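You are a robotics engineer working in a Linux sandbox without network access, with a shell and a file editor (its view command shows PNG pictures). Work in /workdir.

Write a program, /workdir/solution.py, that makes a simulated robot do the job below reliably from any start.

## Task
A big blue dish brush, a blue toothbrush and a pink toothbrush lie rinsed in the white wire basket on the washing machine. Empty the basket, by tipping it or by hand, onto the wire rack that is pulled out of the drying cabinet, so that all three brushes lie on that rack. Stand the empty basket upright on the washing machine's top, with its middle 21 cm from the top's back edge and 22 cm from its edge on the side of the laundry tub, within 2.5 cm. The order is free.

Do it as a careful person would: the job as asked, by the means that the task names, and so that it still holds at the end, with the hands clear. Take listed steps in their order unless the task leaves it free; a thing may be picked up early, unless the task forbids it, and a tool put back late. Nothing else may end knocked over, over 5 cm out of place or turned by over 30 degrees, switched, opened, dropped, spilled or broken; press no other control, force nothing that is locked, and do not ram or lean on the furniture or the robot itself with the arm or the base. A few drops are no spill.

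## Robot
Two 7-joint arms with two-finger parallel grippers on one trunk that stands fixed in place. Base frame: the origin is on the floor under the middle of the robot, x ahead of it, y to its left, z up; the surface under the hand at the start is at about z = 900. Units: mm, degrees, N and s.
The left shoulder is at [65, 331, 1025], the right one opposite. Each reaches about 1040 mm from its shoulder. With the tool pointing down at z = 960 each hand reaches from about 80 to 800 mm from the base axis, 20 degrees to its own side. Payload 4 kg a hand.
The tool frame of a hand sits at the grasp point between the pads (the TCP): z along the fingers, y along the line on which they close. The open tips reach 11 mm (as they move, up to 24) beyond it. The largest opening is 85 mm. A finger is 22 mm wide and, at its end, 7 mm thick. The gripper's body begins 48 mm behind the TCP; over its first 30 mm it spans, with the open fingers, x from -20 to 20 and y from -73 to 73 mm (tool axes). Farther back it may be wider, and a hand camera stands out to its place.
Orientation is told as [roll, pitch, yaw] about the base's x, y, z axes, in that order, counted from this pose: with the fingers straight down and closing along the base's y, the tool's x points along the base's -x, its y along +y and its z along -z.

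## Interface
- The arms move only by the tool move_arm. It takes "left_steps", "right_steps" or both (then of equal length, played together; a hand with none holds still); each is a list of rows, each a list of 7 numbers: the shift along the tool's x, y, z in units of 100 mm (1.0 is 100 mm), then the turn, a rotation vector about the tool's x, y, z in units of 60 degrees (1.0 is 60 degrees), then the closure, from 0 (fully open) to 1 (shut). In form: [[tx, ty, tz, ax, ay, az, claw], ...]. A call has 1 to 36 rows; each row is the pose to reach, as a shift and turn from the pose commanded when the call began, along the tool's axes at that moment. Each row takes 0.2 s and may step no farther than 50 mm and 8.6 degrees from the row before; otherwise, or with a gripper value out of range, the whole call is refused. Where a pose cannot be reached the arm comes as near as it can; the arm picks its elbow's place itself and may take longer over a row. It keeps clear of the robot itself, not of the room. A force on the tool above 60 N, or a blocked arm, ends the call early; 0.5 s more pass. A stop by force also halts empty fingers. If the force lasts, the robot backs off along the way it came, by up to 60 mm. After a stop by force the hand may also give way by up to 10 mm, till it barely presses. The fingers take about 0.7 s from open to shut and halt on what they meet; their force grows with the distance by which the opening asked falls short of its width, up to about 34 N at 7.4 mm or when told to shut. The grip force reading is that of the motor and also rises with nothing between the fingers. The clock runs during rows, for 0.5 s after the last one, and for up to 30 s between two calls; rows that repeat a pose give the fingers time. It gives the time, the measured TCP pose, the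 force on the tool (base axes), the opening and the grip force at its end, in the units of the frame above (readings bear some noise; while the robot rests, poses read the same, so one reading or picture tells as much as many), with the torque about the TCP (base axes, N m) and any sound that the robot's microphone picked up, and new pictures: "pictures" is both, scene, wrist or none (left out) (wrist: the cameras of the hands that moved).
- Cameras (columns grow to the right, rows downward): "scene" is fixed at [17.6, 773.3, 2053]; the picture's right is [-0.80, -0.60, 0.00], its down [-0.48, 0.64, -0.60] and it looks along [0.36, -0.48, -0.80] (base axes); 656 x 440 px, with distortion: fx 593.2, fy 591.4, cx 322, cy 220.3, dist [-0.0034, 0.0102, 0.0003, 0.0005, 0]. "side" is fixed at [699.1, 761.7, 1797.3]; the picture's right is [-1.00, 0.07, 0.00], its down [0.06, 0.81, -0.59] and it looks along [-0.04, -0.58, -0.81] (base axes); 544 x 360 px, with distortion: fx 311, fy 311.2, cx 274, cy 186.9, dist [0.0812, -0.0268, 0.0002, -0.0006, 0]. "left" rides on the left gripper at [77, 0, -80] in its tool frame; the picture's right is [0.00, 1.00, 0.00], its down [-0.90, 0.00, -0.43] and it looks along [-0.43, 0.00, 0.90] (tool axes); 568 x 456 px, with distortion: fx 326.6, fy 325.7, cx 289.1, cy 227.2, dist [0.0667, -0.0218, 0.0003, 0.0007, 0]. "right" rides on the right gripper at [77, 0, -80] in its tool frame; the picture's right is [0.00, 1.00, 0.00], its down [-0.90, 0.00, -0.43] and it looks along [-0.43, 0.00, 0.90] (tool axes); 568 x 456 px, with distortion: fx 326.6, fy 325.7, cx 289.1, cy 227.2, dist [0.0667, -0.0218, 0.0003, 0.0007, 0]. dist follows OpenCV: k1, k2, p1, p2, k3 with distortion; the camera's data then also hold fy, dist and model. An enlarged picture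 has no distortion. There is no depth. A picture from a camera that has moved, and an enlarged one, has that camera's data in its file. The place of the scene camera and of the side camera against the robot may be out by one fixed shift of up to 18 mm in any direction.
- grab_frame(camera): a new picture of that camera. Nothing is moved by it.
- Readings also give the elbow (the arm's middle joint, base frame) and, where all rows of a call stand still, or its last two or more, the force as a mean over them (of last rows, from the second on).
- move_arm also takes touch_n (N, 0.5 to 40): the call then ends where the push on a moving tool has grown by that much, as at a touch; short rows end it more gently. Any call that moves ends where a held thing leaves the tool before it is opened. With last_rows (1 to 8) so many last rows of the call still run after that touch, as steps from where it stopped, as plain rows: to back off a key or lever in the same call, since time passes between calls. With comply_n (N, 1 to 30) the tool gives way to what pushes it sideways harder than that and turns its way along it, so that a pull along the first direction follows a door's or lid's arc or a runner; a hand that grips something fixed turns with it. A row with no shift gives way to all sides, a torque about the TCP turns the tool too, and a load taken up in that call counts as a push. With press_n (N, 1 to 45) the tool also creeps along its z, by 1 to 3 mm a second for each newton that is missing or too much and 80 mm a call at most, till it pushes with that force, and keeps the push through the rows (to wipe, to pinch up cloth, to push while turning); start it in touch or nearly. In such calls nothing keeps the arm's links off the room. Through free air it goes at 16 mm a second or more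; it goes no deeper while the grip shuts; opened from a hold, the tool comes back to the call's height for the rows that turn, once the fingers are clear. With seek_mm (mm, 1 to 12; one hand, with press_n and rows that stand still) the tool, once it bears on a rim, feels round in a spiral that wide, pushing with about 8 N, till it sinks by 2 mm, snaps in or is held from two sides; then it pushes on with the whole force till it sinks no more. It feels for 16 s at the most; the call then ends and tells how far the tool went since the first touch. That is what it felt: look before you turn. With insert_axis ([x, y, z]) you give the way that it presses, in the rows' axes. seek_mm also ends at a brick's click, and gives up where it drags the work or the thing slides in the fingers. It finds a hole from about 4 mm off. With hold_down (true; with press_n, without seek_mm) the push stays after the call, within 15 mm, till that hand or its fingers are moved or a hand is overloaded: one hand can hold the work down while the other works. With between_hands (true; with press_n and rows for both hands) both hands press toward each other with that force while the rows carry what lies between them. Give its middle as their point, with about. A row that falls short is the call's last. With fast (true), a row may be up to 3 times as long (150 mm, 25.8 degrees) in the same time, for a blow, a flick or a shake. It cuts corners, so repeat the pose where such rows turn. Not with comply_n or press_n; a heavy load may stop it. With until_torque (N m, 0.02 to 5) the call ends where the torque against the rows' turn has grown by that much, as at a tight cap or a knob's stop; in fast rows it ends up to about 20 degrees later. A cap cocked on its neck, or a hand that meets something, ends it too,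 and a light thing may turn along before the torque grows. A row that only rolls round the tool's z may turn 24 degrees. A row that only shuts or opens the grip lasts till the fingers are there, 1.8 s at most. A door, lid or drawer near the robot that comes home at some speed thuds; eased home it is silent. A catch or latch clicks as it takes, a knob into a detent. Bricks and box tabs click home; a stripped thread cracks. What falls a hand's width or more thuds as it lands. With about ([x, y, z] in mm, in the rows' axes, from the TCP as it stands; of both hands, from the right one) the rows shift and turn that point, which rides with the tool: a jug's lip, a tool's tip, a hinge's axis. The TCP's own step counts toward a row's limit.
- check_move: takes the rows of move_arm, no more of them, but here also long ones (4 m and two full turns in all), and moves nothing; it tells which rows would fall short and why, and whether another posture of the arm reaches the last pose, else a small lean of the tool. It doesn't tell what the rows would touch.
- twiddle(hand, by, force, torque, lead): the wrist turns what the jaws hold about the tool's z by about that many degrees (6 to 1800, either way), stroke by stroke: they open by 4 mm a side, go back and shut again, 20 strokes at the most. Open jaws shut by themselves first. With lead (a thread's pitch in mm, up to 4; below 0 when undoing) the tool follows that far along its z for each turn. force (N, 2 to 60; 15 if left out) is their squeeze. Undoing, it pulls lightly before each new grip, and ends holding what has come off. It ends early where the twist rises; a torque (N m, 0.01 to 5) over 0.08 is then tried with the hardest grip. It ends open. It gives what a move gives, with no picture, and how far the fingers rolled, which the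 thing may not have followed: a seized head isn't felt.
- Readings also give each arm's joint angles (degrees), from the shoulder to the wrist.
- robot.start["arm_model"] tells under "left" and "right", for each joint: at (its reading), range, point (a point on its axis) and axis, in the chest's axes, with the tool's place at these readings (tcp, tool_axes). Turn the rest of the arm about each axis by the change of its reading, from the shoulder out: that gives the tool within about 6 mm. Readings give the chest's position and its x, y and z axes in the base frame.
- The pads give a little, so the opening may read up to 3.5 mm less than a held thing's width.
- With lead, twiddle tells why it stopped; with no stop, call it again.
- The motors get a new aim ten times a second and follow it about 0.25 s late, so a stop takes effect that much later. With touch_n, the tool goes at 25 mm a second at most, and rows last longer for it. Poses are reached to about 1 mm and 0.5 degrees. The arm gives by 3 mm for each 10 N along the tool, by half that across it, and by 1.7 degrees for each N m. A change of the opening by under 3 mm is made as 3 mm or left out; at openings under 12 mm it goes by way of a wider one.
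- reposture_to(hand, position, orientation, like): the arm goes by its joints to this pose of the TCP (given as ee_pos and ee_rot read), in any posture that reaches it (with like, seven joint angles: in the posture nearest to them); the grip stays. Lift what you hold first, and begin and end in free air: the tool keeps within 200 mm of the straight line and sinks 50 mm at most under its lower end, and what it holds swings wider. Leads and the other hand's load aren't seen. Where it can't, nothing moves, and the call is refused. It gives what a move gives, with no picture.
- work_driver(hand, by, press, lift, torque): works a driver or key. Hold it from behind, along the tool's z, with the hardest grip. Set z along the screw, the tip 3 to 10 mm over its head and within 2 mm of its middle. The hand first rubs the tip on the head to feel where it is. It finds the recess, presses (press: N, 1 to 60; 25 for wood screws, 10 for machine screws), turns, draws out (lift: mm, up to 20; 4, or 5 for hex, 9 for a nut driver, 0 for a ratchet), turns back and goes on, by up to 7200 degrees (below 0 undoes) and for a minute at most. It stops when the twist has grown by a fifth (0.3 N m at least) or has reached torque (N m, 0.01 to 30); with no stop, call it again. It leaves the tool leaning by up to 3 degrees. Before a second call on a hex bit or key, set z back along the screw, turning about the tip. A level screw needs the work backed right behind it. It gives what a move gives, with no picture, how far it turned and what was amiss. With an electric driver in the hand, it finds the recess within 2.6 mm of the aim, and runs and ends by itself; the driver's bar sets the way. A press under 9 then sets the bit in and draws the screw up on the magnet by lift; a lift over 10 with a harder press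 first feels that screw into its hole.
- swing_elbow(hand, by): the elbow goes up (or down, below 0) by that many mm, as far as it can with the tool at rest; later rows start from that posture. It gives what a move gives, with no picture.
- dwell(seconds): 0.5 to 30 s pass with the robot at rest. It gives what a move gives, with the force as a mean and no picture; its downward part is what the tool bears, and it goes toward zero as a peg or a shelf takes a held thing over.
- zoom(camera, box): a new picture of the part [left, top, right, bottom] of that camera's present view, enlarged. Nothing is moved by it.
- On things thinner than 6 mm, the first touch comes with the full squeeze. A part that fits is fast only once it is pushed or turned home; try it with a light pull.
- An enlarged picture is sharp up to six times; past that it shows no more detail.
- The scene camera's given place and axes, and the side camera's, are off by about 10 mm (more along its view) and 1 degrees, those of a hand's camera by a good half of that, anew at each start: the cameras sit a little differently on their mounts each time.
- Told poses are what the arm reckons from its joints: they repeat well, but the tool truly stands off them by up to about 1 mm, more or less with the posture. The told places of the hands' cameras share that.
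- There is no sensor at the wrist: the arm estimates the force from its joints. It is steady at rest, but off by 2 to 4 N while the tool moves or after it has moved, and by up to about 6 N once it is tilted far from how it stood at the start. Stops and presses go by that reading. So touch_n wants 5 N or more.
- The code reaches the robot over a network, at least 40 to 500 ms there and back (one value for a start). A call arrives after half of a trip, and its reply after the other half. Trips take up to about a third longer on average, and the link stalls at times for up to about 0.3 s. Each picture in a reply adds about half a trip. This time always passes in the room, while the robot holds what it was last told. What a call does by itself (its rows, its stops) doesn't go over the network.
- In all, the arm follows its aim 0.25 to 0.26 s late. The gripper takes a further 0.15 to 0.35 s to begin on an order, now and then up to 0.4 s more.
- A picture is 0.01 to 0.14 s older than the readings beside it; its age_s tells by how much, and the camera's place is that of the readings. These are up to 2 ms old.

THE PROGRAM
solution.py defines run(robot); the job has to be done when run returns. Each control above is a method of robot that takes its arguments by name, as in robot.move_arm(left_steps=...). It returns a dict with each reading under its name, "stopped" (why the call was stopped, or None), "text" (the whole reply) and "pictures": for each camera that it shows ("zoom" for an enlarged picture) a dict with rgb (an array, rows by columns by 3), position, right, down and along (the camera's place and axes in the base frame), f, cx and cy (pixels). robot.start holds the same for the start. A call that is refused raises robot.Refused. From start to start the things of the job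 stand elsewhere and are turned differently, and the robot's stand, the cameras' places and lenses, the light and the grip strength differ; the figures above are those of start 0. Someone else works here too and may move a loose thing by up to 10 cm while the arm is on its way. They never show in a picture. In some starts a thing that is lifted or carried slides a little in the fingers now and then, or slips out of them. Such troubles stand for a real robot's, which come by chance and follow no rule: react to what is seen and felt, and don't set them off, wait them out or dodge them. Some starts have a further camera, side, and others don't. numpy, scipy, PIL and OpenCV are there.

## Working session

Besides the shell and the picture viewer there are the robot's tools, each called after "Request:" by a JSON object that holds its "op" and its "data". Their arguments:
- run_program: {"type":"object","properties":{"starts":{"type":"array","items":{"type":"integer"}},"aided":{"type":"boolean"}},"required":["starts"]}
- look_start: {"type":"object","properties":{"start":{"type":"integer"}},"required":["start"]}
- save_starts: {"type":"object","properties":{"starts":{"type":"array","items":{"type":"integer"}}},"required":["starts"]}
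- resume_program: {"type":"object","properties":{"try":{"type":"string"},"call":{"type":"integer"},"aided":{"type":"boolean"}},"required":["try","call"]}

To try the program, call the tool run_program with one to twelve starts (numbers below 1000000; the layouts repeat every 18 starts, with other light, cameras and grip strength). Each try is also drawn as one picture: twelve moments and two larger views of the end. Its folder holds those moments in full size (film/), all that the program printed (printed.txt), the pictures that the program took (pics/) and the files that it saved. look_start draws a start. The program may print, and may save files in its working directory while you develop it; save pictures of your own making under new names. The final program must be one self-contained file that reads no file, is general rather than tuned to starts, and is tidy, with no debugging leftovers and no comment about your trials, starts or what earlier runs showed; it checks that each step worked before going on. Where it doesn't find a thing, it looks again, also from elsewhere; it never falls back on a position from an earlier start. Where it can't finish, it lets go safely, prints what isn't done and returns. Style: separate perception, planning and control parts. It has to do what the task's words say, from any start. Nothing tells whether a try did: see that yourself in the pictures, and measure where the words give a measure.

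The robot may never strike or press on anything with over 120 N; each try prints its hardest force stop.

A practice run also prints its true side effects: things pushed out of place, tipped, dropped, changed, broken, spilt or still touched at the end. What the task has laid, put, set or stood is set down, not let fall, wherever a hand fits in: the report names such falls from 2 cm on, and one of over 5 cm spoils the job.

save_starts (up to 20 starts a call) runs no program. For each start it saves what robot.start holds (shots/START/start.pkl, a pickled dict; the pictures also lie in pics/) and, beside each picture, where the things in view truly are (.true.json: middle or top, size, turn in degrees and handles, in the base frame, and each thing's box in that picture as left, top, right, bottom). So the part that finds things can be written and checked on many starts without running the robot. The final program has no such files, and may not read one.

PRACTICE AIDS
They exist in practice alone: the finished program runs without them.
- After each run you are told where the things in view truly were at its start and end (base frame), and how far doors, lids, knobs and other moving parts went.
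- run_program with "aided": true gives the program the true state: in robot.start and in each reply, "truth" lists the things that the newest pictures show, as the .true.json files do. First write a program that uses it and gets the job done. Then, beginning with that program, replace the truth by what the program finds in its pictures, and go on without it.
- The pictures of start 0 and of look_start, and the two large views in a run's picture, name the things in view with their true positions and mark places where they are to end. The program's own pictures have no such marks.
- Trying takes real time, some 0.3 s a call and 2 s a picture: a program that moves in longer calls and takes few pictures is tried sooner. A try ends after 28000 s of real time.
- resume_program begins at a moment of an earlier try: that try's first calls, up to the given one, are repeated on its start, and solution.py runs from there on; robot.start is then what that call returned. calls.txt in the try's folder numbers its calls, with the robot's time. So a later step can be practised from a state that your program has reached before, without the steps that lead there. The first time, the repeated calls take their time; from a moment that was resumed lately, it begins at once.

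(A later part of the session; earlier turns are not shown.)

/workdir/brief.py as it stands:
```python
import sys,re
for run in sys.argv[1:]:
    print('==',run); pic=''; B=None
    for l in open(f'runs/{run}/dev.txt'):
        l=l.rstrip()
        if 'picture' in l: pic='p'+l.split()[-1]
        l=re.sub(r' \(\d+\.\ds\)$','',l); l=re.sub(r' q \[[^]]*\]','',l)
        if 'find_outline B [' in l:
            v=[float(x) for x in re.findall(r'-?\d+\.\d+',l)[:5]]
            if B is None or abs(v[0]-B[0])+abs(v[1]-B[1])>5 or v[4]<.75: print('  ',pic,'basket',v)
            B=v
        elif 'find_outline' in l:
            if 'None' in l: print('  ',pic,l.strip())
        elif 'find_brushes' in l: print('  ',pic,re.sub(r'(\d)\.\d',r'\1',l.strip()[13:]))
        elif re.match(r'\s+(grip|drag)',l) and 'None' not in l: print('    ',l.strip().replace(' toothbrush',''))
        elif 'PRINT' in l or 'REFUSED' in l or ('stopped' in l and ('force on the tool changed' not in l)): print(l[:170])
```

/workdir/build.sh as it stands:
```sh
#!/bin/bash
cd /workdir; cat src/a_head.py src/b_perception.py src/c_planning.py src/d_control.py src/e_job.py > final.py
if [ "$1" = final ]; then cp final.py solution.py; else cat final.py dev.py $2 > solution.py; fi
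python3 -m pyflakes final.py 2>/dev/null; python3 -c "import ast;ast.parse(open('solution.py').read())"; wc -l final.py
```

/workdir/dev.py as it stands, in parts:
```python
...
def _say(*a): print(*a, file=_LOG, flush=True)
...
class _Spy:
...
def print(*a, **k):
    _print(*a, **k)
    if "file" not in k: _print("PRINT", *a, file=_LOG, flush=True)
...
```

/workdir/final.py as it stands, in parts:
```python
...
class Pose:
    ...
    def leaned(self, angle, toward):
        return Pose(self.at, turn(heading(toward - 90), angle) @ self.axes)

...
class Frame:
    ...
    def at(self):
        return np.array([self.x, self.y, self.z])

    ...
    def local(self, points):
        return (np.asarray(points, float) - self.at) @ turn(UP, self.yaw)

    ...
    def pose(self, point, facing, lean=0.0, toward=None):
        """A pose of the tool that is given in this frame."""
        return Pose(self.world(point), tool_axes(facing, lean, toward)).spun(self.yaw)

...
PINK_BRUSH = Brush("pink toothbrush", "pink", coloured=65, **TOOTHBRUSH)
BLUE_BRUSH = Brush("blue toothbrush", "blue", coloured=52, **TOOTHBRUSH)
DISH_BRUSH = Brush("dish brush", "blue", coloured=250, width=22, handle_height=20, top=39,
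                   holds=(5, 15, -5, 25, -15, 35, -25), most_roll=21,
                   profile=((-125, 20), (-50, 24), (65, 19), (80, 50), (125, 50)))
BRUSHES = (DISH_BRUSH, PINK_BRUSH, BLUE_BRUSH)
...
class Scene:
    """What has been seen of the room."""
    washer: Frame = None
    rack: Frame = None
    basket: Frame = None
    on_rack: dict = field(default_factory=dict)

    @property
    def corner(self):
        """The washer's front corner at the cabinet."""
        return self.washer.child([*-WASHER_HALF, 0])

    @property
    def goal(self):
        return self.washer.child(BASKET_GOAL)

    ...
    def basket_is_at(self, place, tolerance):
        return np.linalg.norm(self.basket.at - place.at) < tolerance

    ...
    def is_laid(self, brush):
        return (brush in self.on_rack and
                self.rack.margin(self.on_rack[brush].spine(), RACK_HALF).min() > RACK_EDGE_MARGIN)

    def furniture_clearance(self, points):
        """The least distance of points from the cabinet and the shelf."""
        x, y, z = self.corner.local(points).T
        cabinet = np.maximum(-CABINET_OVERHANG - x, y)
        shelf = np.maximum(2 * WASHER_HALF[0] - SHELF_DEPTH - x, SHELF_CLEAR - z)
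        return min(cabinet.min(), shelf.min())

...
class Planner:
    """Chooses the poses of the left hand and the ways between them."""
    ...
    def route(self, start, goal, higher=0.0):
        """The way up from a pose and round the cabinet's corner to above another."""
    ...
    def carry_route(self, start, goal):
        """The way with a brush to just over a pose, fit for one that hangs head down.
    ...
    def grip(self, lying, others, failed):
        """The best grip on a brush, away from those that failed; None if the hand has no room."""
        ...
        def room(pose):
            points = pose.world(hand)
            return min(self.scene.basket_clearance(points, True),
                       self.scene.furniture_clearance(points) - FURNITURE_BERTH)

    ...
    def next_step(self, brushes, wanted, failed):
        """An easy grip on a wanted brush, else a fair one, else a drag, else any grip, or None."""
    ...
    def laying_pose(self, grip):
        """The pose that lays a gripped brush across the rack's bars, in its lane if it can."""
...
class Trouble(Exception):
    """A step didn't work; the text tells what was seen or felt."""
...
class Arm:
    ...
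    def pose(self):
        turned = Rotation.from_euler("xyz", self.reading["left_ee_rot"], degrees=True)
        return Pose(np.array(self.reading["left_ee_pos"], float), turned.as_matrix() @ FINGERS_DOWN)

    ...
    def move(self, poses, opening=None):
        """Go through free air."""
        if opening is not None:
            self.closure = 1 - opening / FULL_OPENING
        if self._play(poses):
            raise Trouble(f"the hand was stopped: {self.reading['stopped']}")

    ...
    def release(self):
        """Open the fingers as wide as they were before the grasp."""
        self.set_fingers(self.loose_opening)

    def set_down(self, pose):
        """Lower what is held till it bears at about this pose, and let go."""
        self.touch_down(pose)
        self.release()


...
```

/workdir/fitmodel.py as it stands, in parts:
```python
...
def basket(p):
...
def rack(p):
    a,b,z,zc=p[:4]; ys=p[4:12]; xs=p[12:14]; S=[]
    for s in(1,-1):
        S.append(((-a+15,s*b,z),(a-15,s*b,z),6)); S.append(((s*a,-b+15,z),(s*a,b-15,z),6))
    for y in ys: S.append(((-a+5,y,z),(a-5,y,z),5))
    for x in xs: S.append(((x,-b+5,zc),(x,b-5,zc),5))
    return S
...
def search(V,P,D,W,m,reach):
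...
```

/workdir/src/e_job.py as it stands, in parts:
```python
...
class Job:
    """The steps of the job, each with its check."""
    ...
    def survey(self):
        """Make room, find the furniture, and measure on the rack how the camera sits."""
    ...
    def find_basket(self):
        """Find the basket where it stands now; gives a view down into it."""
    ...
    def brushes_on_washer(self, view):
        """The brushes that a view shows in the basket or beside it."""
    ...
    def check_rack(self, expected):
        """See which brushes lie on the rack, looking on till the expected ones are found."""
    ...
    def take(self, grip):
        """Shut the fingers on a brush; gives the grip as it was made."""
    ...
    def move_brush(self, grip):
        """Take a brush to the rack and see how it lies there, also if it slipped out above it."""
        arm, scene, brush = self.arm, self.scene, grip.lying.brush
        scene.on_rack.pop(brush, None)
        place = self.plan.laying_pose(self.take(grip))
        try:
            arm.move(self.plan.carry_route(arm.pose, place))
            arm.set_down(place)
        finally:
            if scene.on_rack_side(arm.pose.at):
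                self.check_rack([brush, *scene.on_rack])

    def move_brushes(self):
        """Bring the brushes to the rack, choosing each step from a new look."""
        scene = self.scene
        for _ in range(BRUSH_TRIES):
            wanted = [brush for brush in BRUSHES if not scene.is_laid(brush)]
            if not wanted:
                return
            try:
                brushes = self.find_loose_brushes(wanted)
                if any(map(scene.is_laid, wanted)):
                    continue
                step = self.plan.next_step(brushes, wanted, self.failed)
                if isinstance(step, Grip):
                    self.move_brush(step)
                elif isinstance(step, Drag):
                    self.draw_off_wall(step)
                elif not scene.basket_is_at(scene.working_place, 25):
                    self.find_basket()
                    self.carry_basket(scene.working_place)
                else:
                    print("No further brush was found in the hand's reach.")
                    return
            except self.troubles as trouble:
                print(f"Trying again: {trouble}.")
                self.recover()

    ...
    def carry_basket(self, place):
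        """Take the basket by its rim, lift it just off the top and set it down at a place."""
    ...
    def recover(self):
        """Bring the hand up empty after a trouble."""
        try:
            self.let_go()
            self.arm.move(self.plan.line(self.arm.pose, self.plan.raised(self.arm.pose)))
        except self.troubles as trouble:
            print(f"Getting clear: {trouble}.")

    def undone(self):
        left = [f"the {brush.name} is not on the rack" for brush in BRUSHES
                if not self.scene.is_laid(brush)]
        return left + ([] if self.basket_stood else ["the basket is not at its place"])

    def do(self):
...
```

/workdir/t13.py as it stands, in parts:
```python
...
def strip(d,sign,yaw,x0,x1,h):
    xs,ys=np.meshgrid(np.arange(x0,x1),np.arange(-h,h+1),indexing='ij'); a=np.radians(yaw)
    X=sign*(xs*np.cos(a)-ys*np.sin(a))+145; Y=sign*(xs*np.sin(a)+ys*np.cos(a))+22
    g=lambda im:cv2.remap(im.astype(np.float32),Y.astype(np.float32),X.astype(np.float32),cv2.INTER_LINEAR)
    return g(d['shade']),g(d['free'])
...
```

```bash
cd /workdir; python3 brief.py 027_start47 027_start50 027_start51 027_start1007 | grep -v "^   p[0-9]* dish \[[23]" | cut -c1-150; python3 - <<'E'
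import glob,re,numpy as np
Q=[];S={}
for f in sorted(glob.glob('runs/02[467]_*/dev.txt')):
    for l in open(f):
        m=re.search(r' q (\[[^]]*\])',l)
        if m and not l.startswith('1 '): Q.append((eval(m.group(1)),f,l[:4]))
        m=re.search(r'find_outline ([BRW]) \[.* s([\d.]+) v([\d.]+)',l)
        if m: S.setdefault(m.group(1),[]).append((float(m.group(2)),float(m.group(3))))
        if 'find_outline' in l and 'None' in l: print(f,l.strip())
A=np.array([q[0] for q in Q]); print('q min',A.min(0),'\nq max',A.max(0))
for k,v in S.items(): print(k,len(v),np.percentile(v,[0,5,50],axis=0).round(2).T.tolist())
import pickle
st=pickle.load(open('shots/0/start.pkl','rb')); print(st['arm_model']['left']['range'])
E
```

```text
== 027_start47
   p4 basket [653.1, 235.0, 853.9, 0.1, 0.84]
   p5 dish [653, 267, 856] 0 | pink [590, 203, 856] 0 | blue [662, 227, 856] 1
     grip dish brush [658.1, 266.7, 881.0] z[-0.0, 0.1, -0.99] face 1 merit 8.3
   p9 pink [590, 205, 856] 1 | blue [661, 230, 856] 1
     grip pink [580.0, 206.2, 880.4] z[0.0, -0.05, -1.0] face 1 merit 7.2
   p13 basket [653.6, 232.4, 852.0, 1.2, 0.92]
   p13 blue [662, 224, 856] 3
     grip blue [672.7, 225.0, 879.4] z[0.0, 0.0, -1.0] face 4 merit 9.8
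PRINT Trying again: the fingers shut to 0 mm at the blue toothbrush.
   p16 basket [654.7, 211.4, 852.7, 0.8, 0.87]
   p16 blue [669, 138, 856] 4
     drag blue [713.2, 135.7, 880.8] z[0.13, -0.49, -0.86] way [-4.4, 56.0, 0.6] z[0.09, -0.2, -0.98]
   p19 basket [654.6, 218.2, 851.9, 1.8, 0.91]
   p19 blue [669, 201, 856] -6
     grip blue [679.1, 199.9, 879.4] z[0.0, 0.0, -1.0] face -6 merit 9.8
   p27 basket [835.2, 372.2, 850.6, -0.3, 0.91]
PRINT Done.
== 027_start50
   p4 basket [743.6, 397.2, 850.8, -0.0, 0.93]
   p5 dish [744, 430, 856] 0 | pink [682, 366, 856] -0 | blue [752, 390, 856] 1
     grip dish brush [739.5, 429.4, 881.0] z[-0.0, 0.1, -0.99] face 0 merit 7.5
   p9 pink [681, 367, 856] 0 | blue [752, 391, 856] 0
     grip pink [671.5, 368.4, 880.4] z[0.0, -0.05, -1.0] face 0 merit 7.4
   p13 blue [752, 387, 856] 1
     grip blue [760.8, 388.0, 880.2] z[0.09, 0.0, -1.0] face 2 merit 8.8
PRINT Trying again: the blue toothbrush is no longer where it was seen.
   p16 blue [732, 466, 856] 10
     drag blue [721.1, 469.9, 880.1] z[-0.09, 0.49, -0.87] way [10.4, -55.3, 0.7] z[-0.05, 0.25, -0.97]
   p19 blue [744, 408, 856] 15
     grip blue [752.3, 411.0, 880.2] z[0.08, 0.02, -1.0] face 16 merit 8.7
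   p27 basket [886.8, 376.1, 850.3, -0.1, 0.95]
PRINT Done.
== 027_start51
   p4 basket [697.9, 301.1, 852.4, 0.2, 0.85]
   p5 dish [697, 334, 856] 0 | pink [635, 271, 856] 0 | blue [706, 294, 856] 1
     grip dish brush [702.9, 334.3, 881.0] z[-0.0, 0.1, -0.99] face 1 merit 8.3
   p9 pink [635, 272, 856] 0 | blue [706, 297, 856] 0
     grip pink [625.2, 273.5, 880.4] z[0.0, -0.05, -1.0] face 1 merit 7.4
PRINT Trying again: the pink toothbrush is no longer where it was seen.
   p12 pink [719, 220, 856] 13 | blue [706, 296, 856] 1
     grip blue [716.6, 297.0, 879.4] z[0.0, 0.0, -1.0] face 1 merit 9.8
   p16 pink [718, 220, 856] 13
     drag pink [776.6, 229.9, 880.5] z[0.21, -0.51, -0.84] way [-14.3, 64.0, 0.8] z[0.11, -0.15, -0.98]
   p19 basket [693.8, 315.2, 851.1, 2.3, 0.9]
   p19 pink [704, 277, 856] 18
     grip pink [722.8, 285.5, 881.4] z[0.03, -0.1, -0.99] face 18 merit 7.4
   p25 basket [696.3, 311.9, 851.3, 1.2, 0.93]
   p27 basket [838.0, 423.5, 851.5, 0.5, 0.96]
PRINT Done.
== 027_start1007
   p4 basket [670.9, 342.7, 852.7, -0.1, 0.85]
   p5 dish [672, 375, 856] 0 | pink [608, 312, 856] 0 | blue [679, 336, 856] 0
     grip dish brush [677.2, 375.4, 881.0] z[-0.0, 0.1, -0.99] face 0 merit 8.3
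   p9 basket [671.2, 348.7, 853.0, -0.5, 0.93]
   p9 pink [608, 318, 856] 0 | blue [680, 341, 856] 1
     grip pink [598.2, 318.9, 880.4] z[0.0, -0.05, -1.0] face 1 merit 7.3
PRINT Trying again: the pink toothbrush is no longer where it was seen.
   p12 pink [662, 272, 856] 11 | blue [679, 341, 856] 0
     grip blue [689.6, 341.7, 879.4] z[0.0, 0.0, -1.0] face 1 merit 9.8
   p16 pink [662, 272, 856] 11
     drag pink [712.3, 272.9, 880.1] z[0.1, -0.49, -0.87] way [-10.7, 54.3, 0.6] z[0.04, -0.2, -0.98]
   p19 pink [651, 307, 856] 37
     grip pink [667.3, 319.2, 879.4] z[0.0, 0.0, -1.0] face 38 merit 8.3
   p27 basket [835.2, 431.1, 852.3, -0.2, 0.94]
PRINT Done.
q min [-32. -30. -45.  21. -37.  16. -68.] 
q max [ 72.  65.  34. 117.  39. 104.  71.]
W 46 [[0.78, 0.8, 0.9], [0.65, 0.73, 0.84]]
R 23 [[0.9, 0.9, 0.92], [0.57, 0.59, 0.62]]
B 183 [[0.74, 0.85, 0.91], [0.37, 0.45, 0.86]]
[[-175.0, 175.0], [-126.0, 126.0], [-175.0, 175.0], [2.0, 145.0], [-175.0, 175.0], [-117.0, 117.0], [-175.0, 175.0]]
```

```bash
cd /workdir; cat > x7.py <<'E'

def run(robot):
    robot = _Spy(robot)
    try:
        job = Job(robot); sc = job.scene; arm = job.arm
        job.survey()
        # test set-up: let the pink toothbrush fall on the washer top between basket and cabinet
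        for _ in range(4):
            try:
                br = job.brushes_on_washer(job.find_basket())
                job.take(job.plan.next_step(br, [PINK_BRUSH], []))
                y = sc.corner.local(sc.basket.at)[1] - 100 - 45
                p = sc.corner.pose([110, y, 215], 0).leaned(14, -90)
                arm.move(job.plan.route(arm.pose, p) + [p]); arm.release(); job.recover(); break
            except Trouble as t: _say("setup", t); job.recover()
        _say("SETUP DONE")
        job.survey = lambda: None
        job.do(); print(job.undone())
    finally: _pk.dump(_VIEWS, open("views.pkl", "wb"))
E
./build.sh dev x7.py
```

```text
1350 final.py
```

Request:
{"op": "run_program", "data": {"starts": [44,42], "aided": true}}

```text
start 44: the program ran to its end; ended at 354 s after 142 calls; force stops 0; side effects: none; picture: runs/028_start44/film.png
truly, at the start (base frame, mm): dish brush middle [761.0, 309.0, 876.0], turned 0.0 degrees; top of the middle drying rack top [420.0, -235.0, 900.0], turned -90.0 degrees; toothbrush middle [731.0, 244.0, 864.0], turned 0.0 degrees; toothbrush middle [801.0, 269.0, 864.0], turned 0.0 degrees; freezer basket middle [761.0, 274.0, 935.0], turned -90.0 degrees; washing machine top top [775.0, 350.0, 850.0], turned -90.0 degrees; middle drying rack middle [420.0, -235.0, 896.0], slid to 360.0 (shut 0.0, open 360.0); washing machine program dial middle [486.0, 355.0, 776.0], turned to 0.0 degrees (shut 0.0, open 315.0); washing machine power button middle [494.0, 200.0, 760.0], slid to -0.0 (shut 0.0, open 2.0); washing machine start button middle [494.0, 95.0, 760.0], slid to -0.0 (shut 0.0, open 2.0)
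truly, at the end (base frame, mm): dish brush middle [248.0, -166.0, 920.0], turned -92.0 degrees; top of the middle drying rack top [420.0, -235.0, 900.0], turned -90.0 degrees; toothbrush middle [314.0, -196.0, 908.0], turned -92.0 degrees; toothbrush middle [370.0, -195.0, 908.0], turned -91.0 degrees; freezer basket middle [836.0, 429.0, 935.0], turned -90.0 degrees; washing machine top top [775.0, 350.0, 850.0], turned -90.0 degrees; middle drying rack middle [420.0, -235.0, 896.0], slid to 360.0 (shut 0.0, open 360.0)
truly, parts that move: middle drying rack slides from 0 (shut) to 360 (open) mm: 360 at the start, 360 to 360 on the way, 360 at the end; washing machine program dial turns from 0 (shut) to 315 (open) degrees: 0 at the start, 0 to 0 on the way, 0 at the end; washing machine power button slides from 0 (shut) to 2 (open) mm: -0 at the start, -0 to -0 on the way, -0 at the end; washing machine start button slides from 0 (shut) to 2 (open) mm: -0 at the start, -0 to -0 on the way, -0 at the end; drying cabinet door turns from 0 (shut) to 86 (open) degrees: 86 at the start, 86 to 86 on the way, 86 at the end; washing machine soap drawer slides from 0 (shut) to 200 (open) mm: 0 at the start, 0 to 0 on the way, 0 at the end; top drying rack slides from 0 (shut) to 360 (open) mm: 0 at the start, 0 to 0 on the way, 0 at the end
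[]

start 42: the program crashed; ended at 74 s after 28 calls; force stops 0; side effects: toothbrush mug toothbrush2 was dropped, not set down; picture: runs/028_start42/film.png
truly, at the start (base frame, mm): dish brush middle [713.0, 388.0, 876.0], turned 0.0 degrees; top of the middle drying rack top [420.0, -285.0, 900.0], turned -90.0 degrees; toothbrush middle [683.0, 323.0, 864.0], turned 0.0 degrees; toothbrush middle [753.0, 348.0, 864.0], turned 0.0 degrees; freezer basket middle [713.0, 353.0, 935.0], turned -90.0 degrees; washing machine top top [775.0, 300.0, 850.0], turned -90.0 degrees; middle drying rack middle [420.0, -285.0, 896.0], slid to 360.0 (shut 0.0, open 360.0); washing machine start button middle [494.0, 45.0, 760.0], slid to -0.0 (shut 0.0, open 2.0); washing machine power button middle [494.0, 150.0, 760.0], slid to -0.0 (shut 0.0, open 2.0); washing machine program dial middle [486.0, 305.0, 776.0], turned to 0.0 degrees (shut 0.0, open 315.0)
truly, at the end (base frame, mm): dish brush middle [713.0, 385.0, 876.0], turned 1.0 degrees; top of the middle drying rack top [420.0, -285.0, 900.0], turned -90.0 degrees; toothbrush middle [585.0, 116.0, 858.0], turned -42.0 degrees; toothbrush middle [753.0, 346.0, 864.0], turned 1.0 degrees; freezer basket middle [713.0, 350.0, 935.0], turned -89.0 degrees; washing machine top top [775.0, 300.0, 850.0], turned -90.0 degrees; laundry tablet middle [907.0, 259.0, 1389.0], turned -78.0 degrees; laundry tablet middle [899.0, 173.0, 1389.0], turned -85.0 degrees; washing machine soap drawer middle [577.0, 485.0, 770.0], slid to 0.0 (shut 0.0, open 200.0); washing machine program dial middle [486.0, 305.0, 776.0], turned to 0.0 degrees (shut 0.0, open 315.0); laundry tablet middle [1010.0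, 259.0, 1389.0], turned -101.0 degrees; folded hand towel middle [970.0, 535.0, 1407.0], turned -90.0 degrees
truly, parts that move: middle drying rack slides from 0 (shut) to 360 (open) mm: 360 at the start, 360 to 360 on the way, 360 at the end; washing machine start button slides from 0 (shut) to 2 (open) mm: -0 at the start, -0 to -0 on the way, -0 at the end; washing machine power button slides from 0 (shut) to 2 (open) mm: -0 at the start, -0 to -0 on the way, -0 at the end; washing machine program dial turns from 0 (shut) to 315 (open) degrees: 0 at the start, 0 to 0 on the way, 0 at the end; drying cabinet door turns from 0 (shut) to 86 (open) degrees: 86 at the start, 86 to 86 on the way, 86 at the end; washing machine soap drawer slides from 0 (shut) to 200 (open) mm: 0 at the start, 0 to 0 on the way, 0 at the end
Traceback (most recent call last):
  File "solution.py", line 1405, in run
    job.take(job.plan.next_step(br, [PINK_BRUSH], []))
    ~~~~~~~~^^^^^^^^^^^^^^^^^^^^^^^^^^^^^^^^^^^^^^^^^^
  File "solution.py", line 1217, in take
    grip = self.come_down(grip, grip.opening)
                                ^^^^^^^^^^^^
AttributeError: 'NoneType' object has no attribute 'opening'
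```

```bash
cd /workdir; python3 brief.py 028_start44 028_start42 | cut -c1-170; grep -B3 -A3 setup runs/028_start42/dev.txt | sed 's/ q \[[^]]*\]//' | cut -c1-180; cat > x8.py <<'E'

def run(robot):
    robot = _Spy(robot)
    try:
        job = Job(robot); sc = job.scene; arm = job.arm
        job.survey()
        # test set-up: let brushes fall on the rack from carrying height, and read the report
        for brush, top in ((DISH_BRUSH, True), (PINK_BRUSH, False)):
            br = job.brushes_on_washer(job.find_basket())
            place = job.plan.laying_pose(job.take(job.plan.next_step(br, [brush], [])))
            route = job.plan.carry_route(arm.pose, place)
            k = max(i for i, p in enumerate(route) if p.at[2] > (1110 if top else 1050))
            arm.move(route[:k + 1]); arm.release(); job.recover(); job.check_rack([brush])
    finally: _pk.dump(_VIEWS, open("views.pkl", "wb"))
E
./build.sh dev x8.py
```

```text
== 028_start44
   p4 basket [759.0, 275.0, 851.2, 0.1, 0.82]
   p5 dish [759, 308, 856] 0 | pink [696, 244, 856] 0 | blue [769, 269, 856] 0
     grip pink [686.2, 245.6, 880.4] z[0.0, -0.05, -1.0] face 1 merit 7.4
   p8 dish [794, 347, 856] 3 | blue [770, 268, 856] 1
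     grip blue [768.5, 268.5, 880.2] z[0.09, 0.0, -1.0] face 1 merit 8.0
   p11 blue [368, -162, 900] -92
   p12 dish [794, 348, 856] 2
     drag dish brush [799.2, 351.7, 881.8] z[0.23, 0.5, -0.84] way [3.7, -54.4, 0.7] z[0.21, 0.26, -0.94]
   p15 basket [758.7, 279.9, 851.0, 0.3, 0.9]
   p15 dish [801, 290, 856] 14
     grip dish brush [804.9, 291.3, 881.4] z[0.18, -0.01, -0.98] face 15 merit 6.9
   p18 dish [244, -163, 900] -93 | blue [368, -162, 900] -91
   p19 basket [760.8, 275.6, 851.0, -0.8, 0.95]
   p19 
   p20 dish [244, -164, 900] -93 | blue [368, -162, 900] -91
   p21 dish [243, -164, 900] -93 | blue [368, -162, 900] -93
   p22 dish [244, -163, 900] -92 | blue [368, -162, 900] -93
   p23 dish [243, -163, 900] -95 | blue [368, -164, 900] -92
   p24 
   p25 pink [627, 126, 856] 177
   p26 pink [627, 124, 856] 0
   p29 basket [673.4, 381.2, 851.1, 0.1, 0.9]
   p29 pink [629, 127, 856] 1
     grip pink [639.5, 128.7, 874.4] z[0.0, -0.05, -1.0] face 2 merit 9.0
   p32 dish [244, -164, 900] -93 | pink [312, -161, 900] -92 | blue [367, -163, 900] -91
   p37 basket [834.4, 430.4, 850.6, -0.0, 0.96]
   p38 dish [245, -164, 900] -93 | pink [313, -161, 900] -92 | blue [368, -163, 900] -91
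PRINT []
== 028_start42
   p4 basket [711.3, 350.9, 853.2, 0.3, 0.88]
   p5 dish [712, 384, 856] 0 | pink [650, 320, 856] 0 | blue [721, 344, 856] 2
     grip pink [639.9, 321.1, 880.4] z[0.0, -0.05, -1.0] face 0 merit 7.4
24 move 11  t 68.9 [605.3, 205.2, 1066.5] [14.5, 0.0, -180.0] w 0.0 F [0.5, -0.2, 0.2] stopped in row 11 (left hand): the held thing left the tool;
   p8 dish [711, 381, 856] 0 | blue [720, 342, 856] 2
23 move 1  t 66.0 [640.2, 323.2, 880.0] [2.7, 0.0, -179.5] w 15.2 F [-0.2, 0.8, 2.6] 
24 move 11  t 68.9 [605.3, 205.2, 1066.5] [14.5, 0.0, -180.0] w 0.0 F [0.5, -0.2, 0.2] stopped in row 11 (left hand): the held thing left the tool;
25 move 1  t 70.3 [605.6, 205.4, 1066.4] [14.5, -0.2, -179.9] w 26.8 F [-2.3, 0.2, 0.7] 
setup what the hand held has left the fingers
26 move 2  t 71.4 [605.4, 205.6, 1110.0] [14.4, -0.2, -179.9] w 26.8 F [-0.8, -1.1, -0.9] 
27 move 6  t 74.0 [651.6, 350.7, 1149.9] [0.3, 25.2, -179.5] w 85.1 F [-1.5, -1.5, 0.3] 
28 picture 8
1350 final.py
```

Request:
{"op": "run_program", "data": {"starts": [36], "aided": true}}

```text
start 36: the program crashed; ended at 107 s after 37 calls; force stops 0; side effects: dish brush was dropped, not set down; picture: runs/029_start36/film.png
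truly, at the start (base frame, mm): dish brush middle [727.0, 396.0, 876.0], turned 0.0 degrees; top of the middle drying rack top [470.0, -285.0, 900.0], turned -90.0 degrees; toothbrush middle [697.0, 331.0, 864.0], turned 0.0 degrees; toothbrush middle [767.0, 356.0, 864.0], turned 0.0 degrees; freezer basket middle [727.0, 361.0, 935.0], turned -90.0 degrees; washing machine top top [825.0, 300.0, 850.0], turned -90.0 degrees; middle drying rack middle [470.0, -285.0, 896.0], slid to 360.0 (shut 0.0, open 360.0); washing machine start button middle [544.0, 45.0, 760.0], slid to -0.0 (shut 0.0, open 2.0); washing machine power button middle [544.0, 150.0, 760.0], slid to -0.0 (shut 0.0, open 2.0)
truly, at the end (base frame, mm): dish brush middle [269.0, -293.0, 920.0], turned -99.0 degrees; top of the middle drying rack top [470.0, -285.0, 900.0], turned -90.0 degrees; toothbrush middle [775.0, 304.0, 864.0], turned 9.0 degrees; toothbrush middle [767.0, 359.0, 864.0], turned 1.0 degrees; freezer basket middle [727.0, 364.0, 935.0], turned -90.0 degrees; washing machine top top [825.0, 300.0, 850.0], turned -90.0 degrees; washing machine program dial middle [536.0, 305.0, 776.0], turned to 0.0 degrees (shut 0.0, open 315.0); washing machine soap drawer middle [627.0, 486.0, 770.0], slid to 0.0 (shut 0.0, open 200.0); washing machine power button middle [544.0, 150.0, 760.0], slid to -0.0 (shut 0.0, open 2.0); washing machine start button middle [544.0, 45.0, 760.0], slid to -0.0 (shut 0.0, open 2.0)
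truly, parts that move: middle drying rack slides from 0 (shut) to 360 (open) mm: 360 at the start, 360 to 360 on the way, 360 at the end; washing machine start button slides from 0 (shut) to 2 (open) mm: -0 at the start, -0 to -0 on the way, -0 at the end; washing machine power button slides from 0 (shut) to 2 (open) mm: -0 at the start, -0 to -0 on the way, -0 at the end; washing machine program dial turns from 0 (shut) to 315 (open) degrees: 0 at the start, 0 to 0 on the way, 0 at the end; drying cabinet door turns from 0 (shut) to 86 (open) degrees: 86 at the start, 86 to 86 on the way, 86 at the end; washing machine soap drawer slides from 0 (shut) to 200 (open) mm: 0 at the start, 0 to 0 on the way, 0 at the end
Traceback (most recent call last):
  File "solution.py", line 1404, in run
    place = job.plan.laying_pose(job.take(job.plan.next_step(br, [brush], [])))
                                 ~~~~~~~~^^^^^^^^^^^^^^^^^^^^^^^^^^^^^^^^^^^^^
  File "solution.py", line 1217, in take
    grip = self.come_down(grip, grip.opening)
  File "solution.py", line 1200, in come_down
    raise Trouble(f"the {name} is no longer where it was seen")
<run_path>.Trouble: the pink toothbrush is no longer where it was seen
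```

```bash
cd /workdir; python3 - <<'E'
def sub(path, pairs):
    s=open(path).read()
    for a,b in pairs:
        assert s.count(a)==1,(path,a,s.count(a))
        s=s.replace(a,b)
    open(path,'w').write(s)
sub('src/c_planning.py',[
('''    """What has been seen of the room."""
''','''    """What has been seen of the room, and which brushes the hand has set down on the rack."""
'''),
('''    on_rack: dict = field(default_factory=dict)
''','''    on_rack: dict = field(default_factory=dict)
    placed: set = field(default_factory=set)
'''),
('''    def furniture_clearance(self''','''    def wanted(self):
        """The brushes that are still to be laid; one that only fell onto the rack is among them."""
        return [brush for brush in BRUSHES if not (brush in self.placed and self.is_laid(brush))]

    def furniture_clearance(self'''),
])
sub('src/e_job.py',[
('''        place = self.plan.laying_pose(self.take(grip))
        try:
            arm.move(self.plan.carry_route(arm.pose, place))
            arm.set_down(place)
''','''        place = self.plan.laying_pose(self.take(grip))
        scene.placed.discard(brush)
        try:
            arm.move(self.plan.carry_route(arm.pose, place))
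            arm.set_down(place)
            scene.placed.add(brush)
'''),
('''            wanted = [brush for brush in BRUSHES if not scene.is_laid(brush)]
''','''            wanted = scene.wanted()
'''),
('''                if any(map(scene.is_laid, wanted)):
''','''                if scene.wanted() != wanted:
'''),
('''                elif not scene.basket_is_at(scene.working_place, 25):
                    self.find_basket()
                    self.carry_basket(scene.working_place)
                else:
                    print("No further brush was found in the hand's reach.")
                    return
''','''                elif scene.on_rack.keys() >= {*wanted} or scene.basket_is_at(scene.working_place, 25):
                    print("No further brush was found in the hand's reach.")
                    return
                else:
                    self.find_basket()
                    self.carry_basket(scene.working_place)
'''),
('''        left = [f"the {brush.name} is not on the rack" for brush in BRUSHES
                if not self.scene.is_laid(brush)]
''','''        left = [f"the {brush.name} lies on the rack where it fell" if self.scene.is_laid(brush)
                else f"the {brush.name} is not on the rack" for brush in self.scene.wanted()]
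'''),
])
s=open('src/e_job.py').read()
s=s.replace('''                elif scene.on_rack.keys() >= {*wanted} or scene.basket_is_at(scene.working_place, 25):
''','''                elif (all(brush in scene.on_rack for brush in wanted)
                      or scene.basket_is_at(scene.working_place, 25)):
''')
open('src/e_job.py','w').write(s)
E
cat > x8.py <<'E'

def run(robot):
    robot = _Spy(robot)
    try:
        job = Job(robot); sc = job.scene; arm = job.arm
        # test set-up: the first carry of each brush ends with a fall onto the rack from height
        carry, dropped = Planner.carry_route, set()
        move_brush = job.move_brush
        def test_move(grip):
            b = grip.lying.brush
            if b in dropped: return move_brush(grip)
            def cut(start, goal):
                route = carry(job.plan, start, goal)
                k = max(i for i, p in enumerate(route) if p.at[2] > {DISH_BRUSH: 1110, PINK_BRUSH: 1135, BLUE_BRUSH: 1030}[b])
                arm.move(route[:k + 1]); arm.release(); dropped.add(b)
                raise Trouble("TEST DROP")
            job.plan.carry_route = cut
            try: move_brush(grip)
            finally: del job.plan.carry_route
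        job.move_brush = test_move
        job.do(); print(job.undone())
    finally: _pk.dump(_VIEWS, open("views.pkl", "wb"))
E
./build.sh dev x8.py; awk 'length>100' final.py
```

```text
1358 final.py
```

Request:
{"op": "run_program", "data": {"starts": [36,39,52], "aided": true}}

```text
start 36: the program ran to its end; ended at 436 s after 189 calls; force stops 0; side effects: dish brush is still touched; toothbrush mug toothbrush2 was dropped, not set down; dish brush was dropped, not set down; toothbrush mug toothbrush1 was dropped, not set down; picture: runs/030_start36/film.png
truly, at the start (base frame, mm): dish brush middle [727.0, 396.0, 876.0], turned 0.0 degrees; top of the middle drying rack top [470.0, -285.0, 900.0], turned -90.0 degrees; toothbrush middle [697.0, 331.0, 864.0], turned 0.0 degrees; toothbrush middle [767.0, 356.0, 864.0], turned 0.0 degrees; freezer basket middle [727.0, 361.0, 935.0], turned -90.0 degrees; washing machine top top [825.0, 300.0, 850.0], turned -90.0 degrees; middle drying rack middle [470.0, -285.0, 896.0], slid to 360.0 (shut 0.0, open 360.0); washing machine start button middle [544.0, 45.0, 760.0], slid to -0.0 (shut 0.0, open 2.0); washing machine power button middle [544.0, 150.0, 760.0], slid to -0.0 (shut 0.0, open 2.0)
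truly, at the end (base frame, mm): dish brush middle [106.0, -217.0, 752.0], turned -77.0 degrees; top of the middle drying rack top [471.0, -285.0, 900.0], turned -90.0 degrees; toothbrush middle [371.0, -246.0, 907.0], turned -89.0 degrees; toothbrush middle [421.0, -246.0, 908.0], turned -89.0 degrees; freezer basket middle [889.0, 377.0, 935.0], turned -90.0 degrees; washing machine top top [825.0, 300.0, 850.0], turned -90.0 degrees; middle drying rack middle [471.0, -285.0, 896.0], slid to 358.9 (shut 0.0, open 360.0)
truly, parts that move: middle drying rack slides from 0 (shut) to 360 (open) mm: 360 at the start, 358.3 to 360 on the way, 358.9 at the end; washing machine start button slides from 0 (shut) to 2 (open) mm: -0 at the start, -0 to -0 on the way, -0 at the end; washing machine power button slides from 0 (shut) to 2 (open) mm: -0 at the start, -0 to -0 on the way, -0 at the end; washing machine program dial turns from 0 (shut) to 315 (open) degrees: 0 at the start, 0 to 0 on the way, 0 at the end; drying cabinet door turns from 0 (shut) to 86 (open) degrees: 86 at the start, 86 to 86 on the way, 86 at the end; washing machine soap drawer slides from 0 (shut) to 200 (open) mm: 0 at the start, 0 to 0 on the way, 0 at the end; cold tap turns from 0 (shut) to 85 (open) degrees: 0 at the start, 0 to 0 on the way, 0 at the end
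Trying again: TEST DROP.
Trying again: TEST DROP.
Trying again: TEST DROP.
No further brush was found in the hand's reach.
['the dish brush is not on the rack']

start 39: the program ran to its end; ended at 524 s after 208 calls; force stops 0; side effects: dish brush is still touched; toothbrush mug toothbrush2 was dropped, not set down; toothbrush mug toothbrush1 was dropped, not set down; picture: runs/030_start39/film.png
truly, at the start (base frame, mm): dish brush middle [688.0, 208.0, 876.0], turned 0.0 degrees; top of the middle drying rack top [420.0, -335.0, 900.0], turned -90.0 degrees; toothbrush middle [658.0, 143.0, 864.0], turned 0.0 degrees; toothbrush middle [728.0, 168.0, 864.0], turned 0.0 degrees; freezer basket middle [688.0, 173.0, 935.0], turned -90.0 degrees; washing machine top top [775.0, 250.0, 850.0], turned -90.0 degrees; middle drying rack middle [420.0, -335.0, 896.0], slid to 360.0 (shut 0.0, open 360.0); washing machine program dial middle [486.0, 255.0, 776.0], turned to 0.0 degrees (shut 0.0, open 315.0); washing machine start button middle [494.0, -5.0, 760.0], slid to -0.0 (shut 0.0, open 2.0); washing machine power button middle [494.0, 100.0, 760.0], slid to -0.0 (shut 0.0, open 2.0)
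truly, at the end (base frame, mm): dish brush middle [97.0, -260.0, 760.0], turned -69.0 degrees; top of the middle drying rack top [421.0, -335.0, 900.0], turned -90.0 degrees; toothbrush middle [316.0, -297.0, 908.0], turned -89.0 degrees; toothbrush middle [373.0, -296.0, 908.0], turned -90.0 degrees; freezer basket middle [837.0, 327.0, 935.0], turned -90.0 degrees; washing machine top top [775.0, 250.0, 850.0], turned -90.0 degrees; middle drying rack middle [421.0, -335.0, 896.0], slid to 359.1 (shut 0.0, open 360.0)
truly, parts that move: middle drying rack slides from 0 (shut) to 360 (open) mm: 360 at the start, 358.6 to 360 on the way, 359.1 at the end; washing machine program dial turns from 0 (shut) to 315 (open) degrees: 0 at the start, 0 to 0 on the way, 0 at the end; washing machine start button slides from 0 (shut) to 2 (open) mm: -0 at the start, -0 to -0 on the way, -0 at the end; washing machine power button slides from 0 (shut) to 2 (open) mm: -0 at the start, -0 to -0 on the way, -0 at the end; drying cabinet door turns from 0 (shut) to 86 (open) degrees: 86 at the start, 86 to 86 on the way, 86 at the end; washing machine soap drawer slides from 0 (shut) to 200 (open) mm: 0 at the start, 0 to 0 on the way, 0 at the end
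Trying again: what the hand held has left the fingers.
Trying again: TEST DROP.
Trying again: TEST DROP.
No further brush was found in the hand's reach.
['the dish brush is not on the rack']

start 52: the program ran to its end; ended at 705 s after 314 calls; force stops 0; side effects: toothbrush mug toothbrush2 was dropped, not set down; dish brush was dropped, not set down; picture: runs/030_start52/film.png
truly, at the start (base frame, mm): dish brush middle [701.0, 220.0, 876.0], turned 0.0 degrees; top of the middle drying rack top [470.0, -235.0, 900.0], turned -90.0 degrees; toothbrush middle [671.0, 155.0, 864.0], turned 0.0 degrees; toothbrush middle [741.0, 180.0, 864.0], turned 0.0 degrees; freezer basket middle [701.0, 185.0, 935.0], turned -90.0 degrees; washing machine top top [825.0, 350.0, 850.0], turned -90.0 degrees; middle drying rack middle [470.0, -235.0, 896.0], slid to 360.0 (shut 0.0, open 360.0); washing machine power button middle [544.0, 200.0, 760.0], slid to -0.0 (shut 0.0, open 2.0); washing machine program dial middle [536.0, 355.0, 776.0], turned to 0.0 degrees (shut 0.0, open 315.0); washing machine start button middle [544.0, 95.0, 760.0], slid to -0.0 (shut 0.0, open 2.0); top drying rack middle [830.0, -235.0, 1296.0], slid to 0.0 (shut 0.0, open 360.0)
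truly, at the end (base frame, mm): dish brush middle [303.0, -175.0, 912.0], turned -98.0 degrees; top of the middle drying rack top [479.0, -235.0, 900.0], turned -90.0 degrees; toothbrush middle [382.0, -198.0, 908.0], turned -89.0 degrees; toothbrush middle [439.0, -198.0, 908.0], turned -88.0 degrees; freezer basket middle [885.0, 427.0, 935.0], turned -90.0 degrees; washing machine top top [825.0, 350.0, 850.0], turned -90.0 degrees; middle drying rack middle [479.0, -235.0, 896.0], slid to 351.4 (shut 0.0, open 360.0)
truly, parts that move: middle drying rack slides from 0 (shut) to 360 (open) mm: 360 at the start, 351.4 to 360 on the way, 351.4 at the end; washing machine power button slides from 0 (shut) to 2 (open) mm: -0 at the start, -0 to -0 on the way, -0 at the end; washing machine program dial turns from 0 (shut) to 315 (open) degrees: 0 at the start, 0 to 0 on the way, 0 at the end; washing machine start button slides from 0 (shut) to 2 (open) mm: -0 at the start, -0 to -0 on the way, -0 at the end; top drying rack slides from 0 (shut) to 360 (open) mm: 0 at the start, 0 to 0 on the way, 0 at the end; drying cabinet door turns from 0 (shut) to 86 (open) degrees: 86 at the start, 86 to 86 on the way, 86 at the end; washing machine soap drawer slides from 0 (shut) to 200 (open) mm: 0 at the start, 0 to 0 on the way, 0 at the end
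Trying again: what the hand held has left the fingers.
Trying again: TEST DROP.
Trying again: what the hand held has left the fingers.
Trying again: TEST DROP.
Trying again: what the hand held has left the fingers.
Trying again: what the hand held has left the fingers.
Trying again: what the hand held has left the fingers.
Trying again: what the hand held has left the fingers.
Trying again: what the hand held has left the fingers.
Trying again: what the hand held has left the fingers.
Trying again: TEST DROP.
[]
```

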